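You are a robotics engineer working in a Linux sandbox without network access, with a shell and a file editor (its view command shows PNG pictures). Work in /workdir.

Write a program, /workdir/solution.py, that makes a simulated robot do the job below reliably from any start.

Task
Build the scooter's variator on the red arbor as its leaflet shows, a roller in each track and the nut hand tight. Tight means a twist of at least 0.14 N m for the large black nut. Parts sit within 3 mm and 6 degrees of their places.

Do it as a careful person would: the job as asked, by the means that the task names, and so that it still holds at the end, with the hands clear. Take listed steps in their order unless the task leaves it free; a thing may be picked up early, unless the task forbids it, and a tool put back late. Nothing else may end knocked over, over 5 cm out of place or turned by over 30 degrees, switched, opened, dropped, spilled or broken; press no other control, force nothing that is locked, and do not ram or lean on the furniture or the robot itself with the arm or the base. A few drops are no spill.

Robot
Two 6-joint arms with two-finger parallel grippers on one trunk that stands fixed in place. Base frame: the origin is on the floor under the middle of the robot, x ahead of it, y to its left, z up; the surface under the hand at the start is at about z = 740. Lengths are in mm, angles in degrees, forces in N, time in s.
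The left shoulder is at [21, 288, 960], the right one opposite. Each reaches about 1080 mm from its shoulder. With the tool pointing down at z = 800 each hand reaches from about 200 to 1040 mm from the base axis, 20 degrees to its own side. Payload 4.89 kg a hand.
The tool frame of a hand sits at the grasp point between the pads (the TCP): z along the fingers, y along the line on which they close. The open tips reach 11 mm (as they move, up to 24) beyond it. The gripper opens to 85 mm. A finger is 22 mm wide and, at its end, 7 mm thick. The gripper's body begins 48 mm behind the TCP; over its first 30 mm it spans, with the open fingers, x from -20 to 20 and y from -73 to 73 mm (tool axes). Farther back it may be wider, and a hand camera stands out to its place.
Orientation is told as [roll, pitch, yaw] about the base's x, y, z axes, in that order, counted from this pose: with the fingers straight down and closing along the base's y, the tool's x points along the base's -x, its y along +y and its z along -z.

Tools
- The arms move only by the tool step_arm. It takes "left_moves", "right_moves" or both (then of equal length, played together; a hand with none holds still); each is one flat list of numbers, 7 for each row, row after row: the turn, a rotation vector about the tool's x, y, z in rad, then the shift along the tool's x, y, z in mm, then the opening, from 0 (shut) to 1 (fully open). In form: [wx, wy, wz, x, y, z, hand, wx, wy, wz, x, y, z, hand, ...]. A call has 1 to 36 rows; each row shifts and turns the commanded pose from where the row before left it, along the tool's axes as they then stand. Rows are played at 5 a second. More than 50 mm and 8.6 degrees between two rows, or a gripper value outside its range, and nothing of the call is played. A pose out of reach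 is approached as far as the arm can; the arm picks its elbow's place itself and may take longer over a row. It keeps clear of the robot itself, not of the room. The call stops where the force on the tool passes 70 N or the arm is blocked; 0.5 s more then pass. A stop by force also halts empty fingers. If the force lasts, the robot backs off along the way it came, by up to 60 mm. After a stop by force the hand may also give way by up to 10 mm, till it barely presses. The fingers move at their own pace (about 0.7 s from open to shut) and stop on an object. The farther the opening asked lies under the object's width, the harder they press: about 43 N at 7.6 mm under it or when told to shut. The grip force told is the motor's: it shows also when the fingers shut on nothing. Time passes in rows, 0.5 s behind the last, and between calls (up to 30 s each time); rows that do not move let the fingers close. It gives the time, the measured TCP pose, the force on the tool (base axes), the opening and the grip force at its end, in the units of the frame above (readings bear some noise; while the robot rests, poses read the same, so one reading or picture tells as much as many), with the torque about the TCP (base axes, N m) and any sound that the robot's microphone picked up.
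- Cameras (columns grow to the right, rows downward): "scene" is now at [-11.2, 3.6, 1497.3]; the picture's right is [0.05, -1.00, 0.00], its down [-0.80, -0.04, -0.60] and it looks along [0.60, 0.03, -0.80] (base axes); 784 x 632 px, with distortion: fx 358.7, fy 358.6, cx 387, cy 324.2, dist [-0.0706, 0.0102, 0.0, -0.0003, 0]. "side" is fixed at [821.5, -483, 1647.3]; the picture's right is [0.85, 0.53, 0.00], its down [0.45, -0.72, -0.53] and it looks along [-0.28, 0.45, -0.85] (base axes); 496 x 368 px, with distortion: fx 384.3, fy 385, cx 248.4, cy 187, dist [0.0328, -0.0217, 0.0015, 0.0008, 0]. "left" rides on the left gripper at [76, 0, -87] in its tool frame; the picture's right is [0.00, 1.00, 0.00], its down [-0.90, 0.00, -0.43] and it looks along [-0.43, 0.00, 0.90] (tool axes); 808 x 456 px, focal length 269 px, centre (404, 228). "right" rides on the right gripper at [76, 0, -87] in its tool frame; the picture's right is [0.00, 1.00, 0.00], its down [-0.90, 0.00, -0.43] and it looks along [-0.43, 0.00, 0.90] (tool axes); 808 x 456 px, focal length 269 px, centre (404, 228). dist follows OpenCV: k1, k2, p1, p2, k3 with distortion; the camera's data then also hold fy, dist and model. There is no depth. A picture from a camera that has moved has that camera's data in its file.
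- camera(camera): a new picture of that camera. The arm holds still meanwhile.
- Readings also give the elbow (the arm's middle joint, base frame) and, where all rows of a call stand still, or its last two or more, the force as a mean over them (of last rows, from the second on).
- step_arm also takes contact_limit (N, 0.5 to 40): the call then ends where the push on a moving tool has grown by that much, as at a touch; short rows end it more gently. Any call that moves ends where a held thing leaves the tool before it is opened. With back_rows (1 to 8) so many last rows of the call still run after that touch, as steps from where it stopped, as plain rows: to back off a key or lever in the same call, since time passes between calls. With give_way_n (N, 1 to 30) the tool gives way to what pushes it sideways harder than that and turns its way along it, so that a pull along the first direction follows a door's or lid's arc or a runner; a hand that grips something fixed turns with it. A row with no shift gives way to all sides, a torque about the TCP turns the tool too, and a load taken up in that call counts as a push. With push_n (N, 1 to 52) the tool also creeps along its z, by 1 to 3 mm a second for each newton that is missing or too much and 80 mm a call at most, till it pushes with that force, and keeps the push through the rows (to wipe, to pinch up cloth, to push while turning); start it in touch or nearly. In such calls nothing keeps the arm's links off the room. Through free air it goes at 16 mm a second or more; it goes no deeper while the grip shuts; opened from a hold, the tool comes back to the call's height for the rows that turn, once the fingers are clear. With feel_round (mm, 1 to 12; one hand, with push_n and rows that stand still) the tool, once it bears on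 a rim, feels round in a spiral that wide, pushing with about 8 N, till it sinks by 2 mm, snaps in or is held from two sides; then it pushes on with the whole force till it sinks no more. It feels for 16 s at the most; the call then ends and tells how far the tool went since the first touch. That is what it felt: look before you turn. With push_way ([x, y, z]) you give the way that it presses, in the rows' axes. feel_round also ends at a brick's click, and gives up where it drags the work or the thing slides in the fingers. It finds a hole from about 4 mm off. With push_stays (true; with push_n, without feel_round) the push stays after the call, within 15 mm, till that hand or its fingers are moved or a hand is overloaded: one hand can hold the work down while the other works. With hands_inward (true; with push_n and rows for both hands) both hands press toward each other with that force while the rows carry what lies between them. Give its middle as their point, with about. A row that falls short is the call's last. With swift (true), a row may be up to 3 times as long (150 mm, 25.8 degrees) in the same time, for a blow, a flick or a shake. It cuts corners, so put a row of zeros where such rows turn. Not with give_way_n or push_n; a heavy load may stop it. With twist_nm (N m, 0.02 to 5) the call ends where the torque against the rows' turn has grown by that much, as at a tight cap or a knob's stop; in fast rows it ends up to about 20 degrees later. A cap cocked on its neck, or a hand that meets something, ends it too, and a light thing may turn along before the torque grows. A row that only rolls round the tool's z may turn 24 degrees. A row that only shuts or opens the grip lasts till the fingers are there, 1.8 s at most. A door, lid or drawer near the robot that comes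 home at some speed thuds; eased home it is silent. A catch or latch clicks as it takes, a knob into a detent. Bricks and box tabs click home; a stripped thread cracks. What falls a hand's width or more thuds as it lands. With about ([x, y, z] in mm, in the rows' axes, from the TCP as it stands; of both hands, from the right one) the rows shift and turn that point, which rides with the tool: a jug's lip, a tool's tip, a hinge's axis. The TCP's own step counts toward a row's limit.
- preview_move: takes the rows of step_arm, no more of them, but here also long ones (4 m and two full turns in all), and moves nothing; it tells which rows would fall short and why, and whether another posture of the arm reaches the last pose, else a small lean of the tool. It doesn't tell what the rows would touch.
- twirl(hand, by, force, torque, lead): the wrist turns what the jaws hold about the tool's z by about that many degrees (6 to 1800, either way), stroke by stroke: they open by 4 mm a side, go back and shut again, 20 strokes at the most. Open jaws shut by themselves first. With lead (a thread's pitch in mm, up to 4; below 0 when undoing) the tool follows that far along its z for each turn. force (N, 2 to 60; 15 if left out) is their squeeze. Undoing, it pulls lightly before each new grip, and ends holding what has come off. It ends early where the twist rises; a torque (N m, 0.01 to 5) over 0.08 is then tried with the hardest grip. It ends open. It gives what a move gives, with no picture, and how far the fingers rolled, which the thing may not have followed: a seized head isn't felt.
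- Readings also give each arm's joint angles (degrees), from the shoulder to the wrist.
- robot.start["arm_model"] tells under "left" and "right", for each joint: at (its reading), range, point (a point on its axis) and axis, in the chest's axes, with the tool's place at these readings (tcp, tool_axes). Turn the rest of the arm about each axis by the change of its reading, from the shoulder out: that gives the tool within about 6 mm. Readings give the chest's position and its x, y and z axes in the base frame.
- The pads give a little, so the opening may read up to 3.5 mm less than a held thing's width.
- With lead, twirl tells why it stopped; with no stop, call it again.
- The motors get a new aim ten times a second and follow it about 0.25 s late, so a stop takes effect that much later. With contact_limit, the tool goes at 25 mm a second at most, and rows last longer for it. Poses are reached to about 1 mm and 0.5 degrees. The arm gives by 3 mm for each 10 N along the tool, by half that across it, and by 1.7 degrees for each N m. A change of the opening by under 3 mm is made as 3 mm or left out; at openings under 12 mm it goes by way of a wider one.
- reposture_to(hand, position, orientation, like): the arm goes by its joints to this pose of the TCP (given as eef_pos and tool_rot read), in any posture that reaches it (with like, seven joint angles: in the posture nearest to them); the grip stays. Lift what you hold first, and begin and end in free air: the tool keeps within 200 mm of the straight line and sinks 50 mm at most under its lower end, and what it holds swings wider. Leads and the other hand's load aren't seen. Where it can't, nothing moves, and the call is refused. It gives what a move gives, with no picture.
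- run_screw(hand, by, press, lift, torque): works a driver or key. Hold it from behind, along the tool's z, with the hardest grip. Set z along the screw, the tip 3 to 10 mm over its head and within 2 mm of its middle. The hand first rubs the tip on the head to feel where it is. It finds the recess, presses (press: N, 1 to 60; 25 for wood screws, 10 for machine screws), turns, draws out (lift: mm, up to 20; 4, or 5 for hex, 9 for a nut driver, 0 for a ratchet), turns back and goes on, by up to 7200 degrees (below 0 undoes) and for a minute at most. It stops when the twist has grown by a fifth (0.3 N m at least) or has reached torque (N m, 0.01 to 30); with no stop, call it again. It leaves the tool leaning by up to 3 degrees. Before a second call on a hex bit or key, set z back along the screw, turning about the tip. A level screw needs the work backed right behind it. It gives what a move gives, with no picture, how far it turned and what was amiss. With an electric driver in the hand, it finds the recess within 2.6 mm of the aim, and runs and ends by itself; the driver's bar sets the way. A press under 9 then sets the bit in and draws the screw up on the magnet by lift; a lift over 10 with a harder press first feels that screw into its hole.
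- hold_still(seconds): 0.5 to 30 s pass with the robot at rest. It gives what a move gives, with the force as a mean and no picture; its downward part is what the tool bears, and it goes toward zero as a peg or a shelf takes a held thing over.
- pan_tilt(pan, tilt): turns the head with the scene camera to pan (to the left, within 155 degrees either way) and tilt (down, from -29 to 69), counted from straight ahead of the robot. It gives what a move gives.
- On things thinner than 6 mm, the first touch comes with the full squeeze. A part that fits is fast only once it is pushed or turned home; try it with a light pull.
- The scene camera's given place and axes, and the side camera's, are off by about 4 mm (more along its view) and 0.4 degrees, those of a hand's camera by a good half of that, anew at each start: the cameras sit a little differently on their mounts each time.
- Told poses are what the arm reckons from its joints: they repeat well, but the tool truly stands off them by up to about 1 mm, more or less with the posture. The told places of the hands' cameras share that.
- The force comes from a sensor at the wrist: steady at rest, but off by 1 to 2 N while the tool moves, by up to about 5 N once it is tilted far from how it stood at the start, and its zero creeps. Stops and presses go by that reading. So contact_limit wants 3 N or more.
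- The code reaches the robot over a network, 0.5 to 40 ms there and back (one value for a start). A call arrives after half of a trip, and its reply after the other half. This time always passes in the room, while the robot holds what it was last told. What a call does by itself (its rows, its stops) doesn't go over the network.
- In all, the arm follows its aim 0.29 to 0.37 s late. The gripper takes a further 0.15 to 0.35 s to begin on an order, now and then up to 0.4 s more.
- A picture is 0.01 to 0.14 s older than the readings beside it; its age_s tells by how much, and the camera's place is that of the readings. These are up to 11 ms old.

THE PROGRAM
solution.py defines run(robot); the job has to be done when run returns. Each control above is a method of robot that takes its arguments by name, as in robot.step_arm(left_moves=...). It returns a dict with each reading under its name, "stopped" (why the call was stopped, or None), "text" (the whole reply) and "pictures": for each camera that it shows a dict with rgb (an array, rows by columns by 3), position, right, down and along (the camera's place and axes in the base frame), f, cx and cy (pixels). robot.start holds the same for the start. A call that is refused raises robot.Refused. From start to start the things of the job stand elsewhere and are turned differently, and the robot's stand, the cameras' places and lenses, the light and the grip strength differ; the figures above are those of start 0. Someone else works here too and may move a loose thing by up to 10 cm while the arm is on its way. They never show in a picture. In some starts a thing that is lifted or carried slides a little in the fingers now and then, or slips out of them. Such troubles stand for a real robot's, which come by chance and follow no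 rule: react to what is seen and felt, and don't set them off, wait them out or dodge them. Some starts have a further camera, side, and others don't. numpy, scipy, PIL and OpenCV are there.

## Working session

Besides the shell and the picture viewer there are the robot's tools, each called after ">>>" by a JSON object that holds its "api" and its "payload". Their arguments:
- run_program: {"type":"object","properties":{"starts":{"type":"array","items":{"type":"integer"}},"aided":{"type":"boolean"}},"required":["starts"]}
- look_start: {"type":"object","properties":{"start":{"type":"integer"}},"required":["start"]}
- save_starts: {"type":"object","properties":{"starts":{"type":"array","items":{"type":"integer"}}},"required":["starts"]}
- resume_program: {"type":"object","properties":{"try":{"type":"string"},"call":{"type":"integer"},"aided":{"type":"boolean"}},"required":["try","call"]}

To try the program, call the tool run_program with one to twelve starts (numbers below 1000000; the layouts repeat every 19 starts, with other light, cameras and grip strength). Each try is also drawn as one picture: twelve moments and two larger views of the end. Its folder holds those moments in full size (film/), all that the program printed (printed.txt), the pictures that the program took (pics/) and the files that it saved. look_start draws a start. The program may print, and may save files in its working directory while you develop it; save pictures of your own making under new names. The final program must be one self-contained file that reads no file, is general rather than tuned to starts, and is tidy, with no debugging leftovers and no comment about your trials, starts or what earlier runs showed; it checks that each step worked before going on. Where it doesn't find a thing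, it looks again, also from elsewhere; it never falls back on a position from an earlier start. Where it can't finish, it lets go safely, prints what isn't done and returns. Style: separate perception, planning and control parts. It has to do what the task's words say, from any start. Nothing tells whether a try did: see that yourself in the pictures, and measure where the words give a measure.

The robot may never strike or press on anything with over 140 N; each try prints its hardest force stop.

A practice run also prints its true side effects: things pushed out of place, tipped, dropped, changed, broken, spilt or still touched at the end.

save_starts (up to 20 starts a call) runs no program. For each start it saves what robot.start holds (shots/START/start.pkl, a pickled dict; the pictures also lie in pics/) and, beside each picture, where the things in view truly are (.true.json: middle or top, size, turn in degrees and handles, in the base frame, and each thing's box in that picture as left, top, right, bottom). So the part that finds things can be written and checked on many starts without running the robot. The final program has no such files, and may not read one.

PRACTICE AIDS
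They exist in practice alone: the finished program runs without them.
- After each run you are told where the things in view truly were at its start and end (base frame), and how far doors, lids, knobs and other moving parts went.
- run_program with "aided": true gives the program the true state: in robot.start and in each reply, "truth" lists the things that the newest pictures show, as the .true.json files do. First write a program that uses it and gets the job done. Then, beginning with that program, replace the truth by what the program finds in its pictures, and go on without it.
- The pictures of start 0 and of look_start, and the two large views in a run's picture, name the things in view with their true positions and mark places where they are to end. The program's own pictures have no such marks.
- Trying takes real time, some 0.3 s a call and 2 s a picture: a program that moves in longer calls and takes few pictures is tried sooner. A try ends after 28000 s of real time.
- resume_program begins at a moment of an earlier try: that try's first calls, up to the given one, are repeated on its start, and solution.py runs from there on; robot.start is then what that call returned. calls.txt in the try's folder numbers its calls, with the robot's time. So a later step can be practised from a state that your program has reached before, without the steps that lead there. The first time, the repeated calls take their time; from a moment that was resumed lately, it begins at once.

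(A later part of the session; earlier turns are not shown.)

>>> {"api": "run_program", "payload": {"starts": [101,106,111,113,115,117], "aided": true}}

```text
start 101: the program ran to its end; ended at 1260 s after 768 calls; force stops 0; side effects: none; picture: runs/032_start101/film.png
truly, at the start (base frame, mm): vaned pulley face middle [494.0, 177.0, 757.0], turned 58.0 degrees; ribbed roller cup middle [576.0, 410.0, 760.0], turned 77.0 degrees; notched ramp plate middle [689.0, 164.0, 746.0], turned 65.0 degrees; starter gear middle [859.0, 334.0, 745.0], turned -28.0 degrees; wide copper shim middle [699.0, -145.0, 760.0], turned -93.0 degrees; steel drive sleeve middle [662.0, -41.0, 755.0], turned 121.0 degrees; gold washer middle [694.0, -248.0, 760.0], turned -93.0 degrees; blue roller weight middle [522.0, -140.0, 759.0], turned -3.0 degrees; blue roller weight middle [518.0, -210.0, 759.0], turned -3.0 degrees; blue roller weight middle [514.0, -280.0, 759.0], turned -3.0 degrees; blue roller weight middle [572.0, -143.0, 759.0], turned -3.0 degrees; blue roller weight middle [568.0, -213.0, 759.0], turned -3.0 degrees; blue roller weight middle [564.0, -283.0, 759.0], turned -3.0 degrees; cream slide piece middle [438.0, 6.0, 749.0], turned -176.0 degrees; cream slide piece middle [725.0, -8.0, 749.0], turned 125.0 degrees; cream slide piece middle [749.0, -61.0, 749.0], turned 22.0 degrees
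truly, at the end (base frame, mm): vaned pulley face middle [579.0, 35.0, 793.0], turned 48.0 degrees; ribbed roller cup middle [576.0, 410.0, 760.0], turned 77.0 degrees; notched ramp plate middle [689.0, 164.0, 746.0], turned 65.0 degrees; starter gear middle [859.0, 334.0, 745.0], turned -28.0 degrees; wide copper shim middle [579.0, 35.0, 811.0], turned 5.0 degrees; steel drive sleeve middle [426.0, -79.0, 755.0], turned 141.0 degrees; gold washer middle [694.0, -248.0, 760.0], turned -93.0 degrees; blue roller weight middle [522.0, -140.0, 759.0], turned -3.0 degrees; blue roller weight middle [518.0, -210.0, 759.0], turned -3.0 degrees; blue roller weight middle [514.0, -280.0, 759.0], turned -3.0 degrees; blue roller weight middle [572.0, -143.0, 759.0], turned -3.0 degrees; blue roller weight middle [568.0, -213.0, 759.0], turned -3.0 degrees; blue roller weight middle [564.0, -283.0, 759.0], turned -3.0 degrees; cream slide piece middle [438.0, 6.0, 749.0], turned -176.0 degrees; cream slide piece middle [725.0, -8.0, 749.0], turned 125.0 degrees; cream slide piece middle [749.0, -61.0, 749.0], turned 22.0 degrees
drop shim; The variator is built and its nut is hand tight.
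calls 768 real 1496 cpu 90 {'ste': 1228, 'cam': 124} setbacks 10

start 106: the program ran to its end; ended at 1288 s after 776 calls; force stops 3, the hardest at 77 N; side effects: va shim on the floor; picture: runs/032_start106/film.png
truly, at the start (base frame, mm): vaned pulley face middle [587.0, 147.0, 757.0], turned 143.0 degrees; ribbed roller cup middle [659.0, 353.0, 760.0], turned 150.0 degrees; notched ramp plate middle [737.0, 206.0, 746.0], turned -88.0 degrees; starter gear middle [810.0, 370.0, 745.0], turned 69.0 degrees; wide copper shim middle [757.0, -174.0, 760.0], turned -78.0 degrees; steel drive sleeve middle [795.0, -73.0, 755.0], turned 139.0 degrees; gold washer middle [778.0, -275.0, 760.0], turned -78.0 degrees; blue roller weight middle [584.0, -214.0, 759.0], turned 12.0 degrees; blue roller weight middle [598.0, -283.0, 759.0], turned 12.0 degrees; blue roller weight middle [612.0, -352.0, 759.0], turned 12.0 degrees; blue roller weight middle [633.0, -204.0, 759.0], turned 12.0 degrees; blue roller weight middle [647.0, -273.0, 759.0], turned 12.0 degrees; blue roller weight middle [661.0, -342.0, 759.0], turned 12.0 degrees; cream slide piece middle [621.0, -67.0, 759.0], turned -18.0 degrees; cream slide piece middle [749.0, 95.0, 749.0], turned 83.0 degrees; cream slide piece middle [550.0, -117.0, 749.0], turned 144.0 degrees
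truly, at the end (base frame, mm): vaned pulley face middle [665.0, -19.0, 793.0], turned 134.0 degrees; ribbed roller cup middle [659.0, 353.0, 760.0], turned 150.0 degrees; notched ramp plate middle [737.0, 206.0, 746.0], turned -88.0 degrees; starter gear middle [810.0, 370.0, 745.0], turned 69.0 degrees; wide copper shim middle [164.0, 444.0, 1.0], turned -16.0 degrees; steel drive sleeve middle [795.0, -73.0, 755.0], turned 139.0 degrees; gold washer middle [778.0, -275.0, 760.0], turned -78.0 degrees; blue roller weight middle [584.0, -215.0, 759.0], turned 12.0 degrees; blue roller weight middle [598.0, -283.0, 759.0], turned 12.0 degrees; blue roller weight middle [612.0, -352.0, 759.0], turned 12.0 degrees; blue roller weight middle [633.0, -205.0, 759.0], turned 12.0 degrees; blue roller weight middle [647.0, -273.0, 759.0], turned 12.0 degrees; blue roller weight middle [661.0, -342.0, 759.0], turned 12.0 degrees; cream slide piece middle [466.0, -99.0, 749.0], turned -68.0 degrees; cream slide piece middle [749.0, 95.0, 749.0], turned 83.0 degrees; cream slide piece middle [550.0, -117.0, 749.0], turned 144.0 degrees
drop shim; Stopped: no copper shim was found
Not done: SHIM
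calls 776 real 1525 cpu 127 {'ste': 1194, 'cam': 146} setbacks 9

start 111: the program ran to its end; ended at 1482 s after 897 calls; force stops 2, the hardest at 70 N; side effects: va shim on the floor; picture: runs/032_start111/film.png
truly, at the start (base frame, mm): vaned pulley face middle [498.0, 125.0, 757.0], turned -108.0 degrees; ribbed roller cup middle [528.0, 353.0, 760.0], turned 42.0 degrees; notched ramp plate middle [669.0, 135.0, 746.0], turned 10.0 degrees; starter gear middle [731.0, 337.0, 745.0], turned -178.0 degrees; wide copper shim middle [733.0, -187.0, 760.0], turned -89.0 degrees; steel drive sleeve middle [746.0, -102.0, 755.0], turned 78.0 degrees; gold washer middle [734.0, -290.0, 760.0], turned -89.0 degrees; blue roller weight middle [555.0, -194.0, 759.0], turned 1.0 degrees; blue roller weight middle [556.0, -264.0, 759.0], turned 1.0 degrees; blue roller weight middle [557.0, -334.0, 759.0], turned 1.0 degrees; blue roller weight middle [605.0, -194.0, 759.0], turned 1.0 degrees; blue roller weight middle [606.0, -264.0, 759.0], turned 1.0 degrees; blue roller weight middle [607.0, -334.0, 759.0], turned 1.0 degrees; cream slide piece middle [433.0, -23.0, 749.0], turned 71.0 degrees; cream slide piece middle [759.0, 50.0, 749.0], turned 86.0 degrees; cream slide piece middle [733.0, -3.0, 749.0], turned 6.0 degrees
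truly, at the end (base frame, mm): vaned pulley face middle [604.0, -29.0, 793.0], turned -98.0 degrees; ribbed roller cup middle [528.0, 353.0, 760.0], turned 42.0 degrees; notched ramp plate middle [669.0, 135.0, 746.0], turned 10.0 degrees; starter gear middle [731.0, 337.0, 745.0], turned -178.0 degrees; wide copper shim middle [241.0, -88.0, 1.0], turned 62.0 degrees; steel drive sleeve middle [746.0, -102.0, 755.0], turned 78.0 degrees; gold washer middle [734.0, -290.0, 760.0], turned -89.0 degrees; blue roller weight middle [555.0, -194.0, 759.0], turned 1.0 degrees; blue roller weight middle [556.0, -264.0, 759.0], turned 1.0 degrees; blue roller weight middle [557.0, -334.0, 759.0], turned 1.0 degrees; blue roller weight middle [605.0, -194.0, 759.0], turned 1.0 degrees; blue roller weight middle [606.0, -264.0, 759.0], turned 1.0 degrees; blue roller weight middle [607.0, -334.0, 759.0], turned 1.0 degrees; cream slide piece middle [433.0, -23.0, 749.0], turned 71.0 degrees; cream slide piece middle [759.0, 50.0, 749.0], turned 86.0 degrees; cream slide piece middle [733.0, -3.0, 749.0], turned 6.0 degrees
drop shim; Stopped: no copper shim was found
Not done: SHIM
calls 897 real 1704 cpu 149 {'ste': 1346, 'cam': 158} setbacks 10

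start 113: the program ran to its end; ended at 633 s after 376 calls; force stops 0; side effects: none; picture: runs/032_start113/film.png
truly, at the start (base frame, mm): vaned pulley face middle [663.0, 195.0, 757.0], turned 95.0 degrees; ribbed roller cup middle [605.0, 459.0, 760.0], turned -89.0 degrees; notched ramp plate middle [775.0, 422.0, 746.0], turned -2.0 degrees; starter gear middle [454.0, 268.0, 745.0], turned 17.0 degrees; wide copper shim middle [794.0, -83.0, 760.0], turned -85.0 degrees; steel drive sleeve middle [804.0, 1.0, 755.0], turned 51.0 degrees; gold washer middle [802.0, -186.0, 760.0], turned -85.0 degrees; blue roller weight middle [617.0, -102.0, 759.0], turned 5.0 degrees; blue roller weight middle [623.0, -172.0, 759.0], turned 5.0 degrees; blue roller weight middle [628.0, -242.0, 759.0], turned 5.0 degrees; blue roller weight middle [667.0, -98.0, 759.0], turned 5.0 degrees; blue roller weight middle [673.0, -168.0, 759.0], turned 5.0 degrees; blue roller weight middle [678.0, -238.0, 759.0], turned 5.0 degrees; cream slide piece middle [824.0, 77.0, 749.0], turned 14.0 degrees; cream slide piece middle [806.0, -145.0, 759.0], turned -62.0 degrees; cream slide piece middle [572.0, -253.0, 749.0], turned 104.0 degrees
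truly, at the end (base frame, mm): vaned pulley face middle [662.0, 60.0, 793.0], turned 96.0 degrees; ribbed roller cup middle [605.0, 459.0, 760.0], turned -89.0 degrees; notched ramp plate middle [775.0, 422.0, 746.0], turned -2.0 degrees; starter gear middle [454.0, 268.0, 745.0], turned 17.0 degrees; wide copper shim middle [663.0, 60.0, 811.0], turned -29.0 degrees; steel drive sleeve middle [804.0, 1.0, 755.0], turned 51.0 degrees; gold washer middle [802.0, -186.0, 760.0], turned -85.0 degrees; blue roller weight middle [617.0, -102.0, 759.0], turned 5.0 degrees; blue roller weight middle [623.0, -172.0, 759.0], turned 5.0 degrees; blue roller weight middle [628.0, -242.0, 759.0], turned 5.0 degrees; blue roller weight middle [667.0, -98.0, 759.0], turned 5.0 degrees; blue roller weight middle [673.0, -168.0, 759.0], turned 5.0 degrees; blue roller weight middle [678.0, -238.0, 759.0], turned 5.0 degrees; cream slide piece middle [824.0, 77.0, 749.0], turned 14.0 degrees; cream slide piece middle [806.0, -145.0, 759.0], turned -62.0 degrees; cream slide piece middle [572.0, -253.0, 749.0], turned 104.0 degrees
drop shim; The variator is built and its nut is hand tight.
calls 376 real 784 cpu 64 {'ste': 616, 'cam': 64} setbacks 1

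start 115: the program ran to its end; ended at 1065 s after 706 calls; force stops 1, the hardest at 70 N; side effects: none; picture: runs/032_start115/film.png
truly, at the start (base frame, mm): vaned pulley face middle [519.0, 95.0, 757.0], turned 141.0 degrees; ribbed roller cup middle [579.0, 277.0, 760.0], turned 85.0 degrees; notched ramp plate middle [736.0, 134.0, 746.0], turned 85.0 degrees; starter gear middle [790.0, 310.0, 745.0], turned 46.0 degrees; wide copper shim middle [753.0, -231.0, 760.0], turned -90.0 degrees; steel drive sleeve middle [726.0, -125.0, 755.0], turned -52.0 degrees; gold washer middle [754.0, -334.0, 760.0], turned -90.0 degrees; blue roller weight middle [575.0, -238.0, 759.0], turned 0.0 degrees; blue roller weight middle [576.0, -308.0, 759.0], turned 0.0 degrees; blue roller weight middle [576.0, -378.0, 759.0], turned 0.0 degrees; blue roller weight middle [625.0, -237.0, 759.0], turned 0.0 degrees; blue roller weight middle [626.0, -307.0, 759.0], turned 0.0 degrees; blue roller weight middle [626.0, -377.0, 759.0], turned 0.0 degrees; cream slide piece middle [773.0, -39.0, 749.0], turned -3.0 degrees; cream slide piece middle [843.0, -331.0, 749.0], turned 145.0 degrees; cream slide piece middle [400.0, -243.0, 749.0], turned -91.0 degrees
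truly, at the end (base frame, mm): vaned pulley face middle [626.0, -60.0, 793.0], turned 131.0 degrees; ribbed roller cup middle [579.0, 277.0, 760.0], turned 85.0 degrees; notched ramp plate middle [736.0, 134.0, 746.0], turned 85.0 degrees; starter gear middle [790.0, 310.0, 745.0], turned 46.0 degrees; wide copper shim middle [267.0, -117.0, 741.0], turned 95.0 degrees; steel drive sleeve middle [485.0, -151.0, 755.0], turned -45.0 degrees; gold washer middle [754.0, -334.0, 760.0], turned -90.0 degrees; blue roller weight middle [575.0, -238.0, 759.0], turned 0.0 degrees; blue roller weight middle [576.0, -308.0, 759.0], turned 0.0 degrees; blue roller weight middle [576.0, -378.0, 759.0], turned 0.0 degrees; blue roller weight middle [625.0, -237.0, 759.0], turned 0.0 degrees; blue roller weight middle [626.0, -307.0, 759.0], turned 0.0 degrees; blue roller weight middle [626.0, -377.0, 759.0], turned 0.0 degrees; cream slide piece middle [773.0, -39.0, 749.0], turned -3.0 degrees; cream slide piece middle [843.0, -331.0, 749.0], turned 145.0 degrees; cream slide piece middle [400.0, -243.0, 749.0], turned -91.0 degrees
drop shim; Stopped: the right arm did not get there
Not done: SHIM
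calls 706 real 1304 cpu 82 {'ste': 1055, 'cam': 120} setbacks 17

start 117: the program ran to its end; ended at 1243 s after 748 calls; force stops 2, the hardest at 73 N; side effects: va shim on the floor; picture: runs/032_start117/film.png
truly, at the start (base frame, mm): vaned pulley face middle [453.0, 45.0, 757.0], turned -160.0 degrees; ribbed roller cup middle [391.0, 201.0, 760.0], turned -57.0 degrees; notched ramp plate middle [746.0, -79.0, 746.0], turned -86.0 degrees; starter gear middle [671.0, 382.0, 745.0], turned 24.0 degrees; wide copper shim middle [757.0, -200.0, 760.0], turned -81.0 degrees; steel drive sleeve middle [819.0, -407.0, 751.0], turned 4.0 degrees; gold washer middle [773.0, -302.0, 760.0], turned -81.0 degrees; blue roller weight middle [582.0, -233.0, 759.0], turned 9.0 degrees; blue roller weight middle [593.0, -302.0, 759.0], turned 9.0 degrees; blue roller weight middle [604.0, -371.0, 759.0], turned 9.0 degrees; blue roller weight middle [632.0, -225.0, 759.0], turned 9.0 degrees; blue roller weight middle [643.0, -294.0, 759.0], turned 9.0 degrees; blue roller weight middle [654.0, -363.0, 759.0], turned 9.0 degrees; cream slide piece middle [770.0, -367.0, 759.0], turned 116.0 degrees; cream slide piece middle [459.0, -318.0, 749.0], turned -38.0 degrees; cream slide piece middle [469.0, -193.0, 749.0], turned -78.0 degrees
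truly, at the end (base frame, mm): vaned pulley face middle [600.0, -46.0, 793.0], turned -176.0 degrees; ribbed roller cup middle [384.0, 139.0, 760.0], turned -57.0 degrees; notched ramp plate middle [746.0, -79.0, 746.0], turned -86.0 degrees; starter gear middle [671.0, 382.0, 745.0], turned 24.0 degrees; wide copper shim middle [215.0, -127.0, 1.0], turned -152.0 degrees; steel drive sleeve middle [819.0, -407.0, 751.0], turned 4.0 degrees; gold washer middle [773.0, -302.0, 760.0], turned -81.0 degrees; blue roller weight middle [582.0, -233.0, 759.0], turned 9.0 degrees; blue roller weight middle [593.0, -302.0, 759.0], turned 9.0 degrees; blue roller weight middle [604.0, -371.0, 759.0], turned 9.0 degrees; blue roller weight middle [632.0, -225.0, 759.0], turned 9.0 degrees; blue roller weight middle [643.0, -294.0, 759.0], turned 9.0 degrees; blue roller weight middle [654.0, -363.0, 759.0], turned 9.0 degrees; cream slide piece middle [770.0, -367.0, 759.0], turned 116.0 degrees; cream slide piece middle [459.0, -318.0, 749.0], turned -38.0 degrees; cream slide piece middle [469.0, -193.0, 749.0], turned -78.0 degrees
drop shim; Stopped: no copper shim was found
Not done: SHIM
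calls 748 real 1463 cpu 122 {'ste': 1157, 'cam': 137} setbacks 8
```

```bash
cd /workdir && ls && cat tr.sh mk.sh && wc -l src/*
```

```text
ba.py
dev.py
dev_tail.py
devlib.py
e1.py
ed.py
exp2.py
exp_arm.py
explore_head.py
lg.py
lj.py
mk.sh
mon.sh
mont.py
mv.py
pics
pv.py
rl.py
runs
shots
show.py
sl.py
sl2.py
solution.py
src
start0
t.py
t1.py
t10.py
t11.py
t12.py
t13.py
t14.py
t15.py
t16.py
t17.py
t18.py
t19.py
t2.py
t20.py
t21.py
t22.py
t23.py
t24.py
t25.py
t26.py
t27.py
t28.py
t29.py
t3.py
t30.py
t31.py
t32.py
t33.py
t34.py
t35.py
t36.py
t37.py
t38.py
t4.py
t5.py
t6.py
t7.py
t8.py
t9.py
tmp
tr.sh
vain.py
way.py
x_drop.py
x_ring.py
x_shim.py
x_short.py
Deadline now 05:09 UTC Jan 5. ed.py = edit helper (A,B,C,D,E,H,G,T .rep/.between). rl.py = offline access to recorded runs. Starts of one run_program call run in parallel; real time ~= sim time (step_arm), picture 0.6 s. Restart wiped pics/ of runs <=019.
019 (aided): start13 complete; start0 washer slipped onto board, couldn't regrip; start1 rollers 'do not go in'.
020: washer CAN be pinched on a flat top if tips touch it (press 0..8); shim NOT with pitch 0 (rides up/lost at lift). Rings are octagon-like in collision (25.2..26.9, 28.8..30.4). lg.py RUN a-b prints calls. x_ring.py = experiment tail.
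022: 0,1,3,4 complete; 2 failed (slide could not be set upright); 13 = shim exp
022: shim on flat can't be pinched at any pitch (pad collision = box +-11, tip+0.4). Undo twirl stop: 'it has come off its thread and is still held'. Face slipped twice when gripped ~10deg off hub's corners -> regrip on flats.
Mover: once per run in ~half the starts, any loose thing (mv.py RUN lists). t20.py = flip grasp test. Ideas not done: shim recovery by dragging to a board corner / table edge.
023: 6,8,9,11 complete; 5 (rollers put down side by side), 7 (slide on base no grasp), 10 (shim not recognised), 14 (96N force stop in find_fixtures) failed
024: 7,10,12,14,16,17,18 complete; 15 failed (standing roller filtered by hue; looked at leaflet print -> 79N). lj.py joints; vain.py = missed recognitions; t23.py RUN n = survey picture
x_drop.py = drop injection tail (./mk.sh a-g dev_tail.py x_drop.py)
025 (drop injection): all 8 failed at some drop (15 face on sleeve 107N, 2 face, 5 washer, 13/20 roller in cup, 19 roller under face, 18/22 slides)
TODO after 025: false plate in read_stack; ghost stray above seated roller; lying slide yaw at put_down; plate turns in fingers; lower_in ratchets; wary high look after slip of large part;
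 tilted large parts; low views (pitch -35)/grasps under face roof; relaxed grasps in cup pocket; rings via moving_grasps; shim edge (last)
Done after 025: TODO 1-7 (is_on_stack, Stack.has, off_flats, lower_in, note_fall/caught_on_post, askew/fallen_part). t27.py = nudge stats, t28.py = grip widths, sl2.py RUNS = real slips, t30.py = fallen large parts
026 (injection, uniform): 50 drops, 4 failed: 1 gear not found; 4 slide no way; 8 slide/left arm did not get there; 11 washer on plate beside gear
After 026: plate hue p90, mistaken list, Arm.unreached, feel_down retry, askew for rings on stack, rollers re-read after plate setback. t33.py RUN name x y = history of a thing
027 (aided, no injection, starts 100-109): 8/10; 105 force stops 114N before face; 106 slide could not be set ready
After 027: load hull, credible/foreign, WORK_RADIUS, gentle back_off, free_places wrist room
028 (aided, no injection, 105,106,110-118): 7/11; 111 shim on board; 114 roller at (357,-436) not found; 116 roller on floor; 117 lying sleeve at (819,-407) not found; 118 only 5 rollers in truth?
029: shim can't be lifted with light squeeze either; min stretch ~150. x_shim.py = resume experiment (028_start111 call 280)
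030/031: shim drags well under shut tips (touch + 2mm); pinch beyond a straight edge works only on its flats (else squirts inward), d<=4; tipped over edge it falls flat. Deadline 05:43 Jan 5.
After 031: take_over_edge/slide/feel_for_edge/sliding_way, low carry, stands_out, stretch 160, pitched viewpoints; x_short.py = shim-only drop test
#!/bin/bash
# tr.sh RUN from to [width] [exclude]
grep -v "${5:-feel_down\|pinch\|in_fingers\|propped  -> None}" runs/$1/trace.txt | awk -F'[# ]' "\$2>=$2 && \$2<=$3" | cut -c1-${4:-170}
#!/bin/bash
# usage: mk.sh "abc" file...  -> solution.py
m=$1; shift
cat $(ls src/[$m]_*.py) "$@" > solution.py
   111 src/a_head.py
   211 src/b_views.py
   475 src/c_shapes.py
   329 src/d_survey.py
   435 src/e_plan.py
   156 src/f_hand.py
   547 src/g_job.py
  2264 total
```

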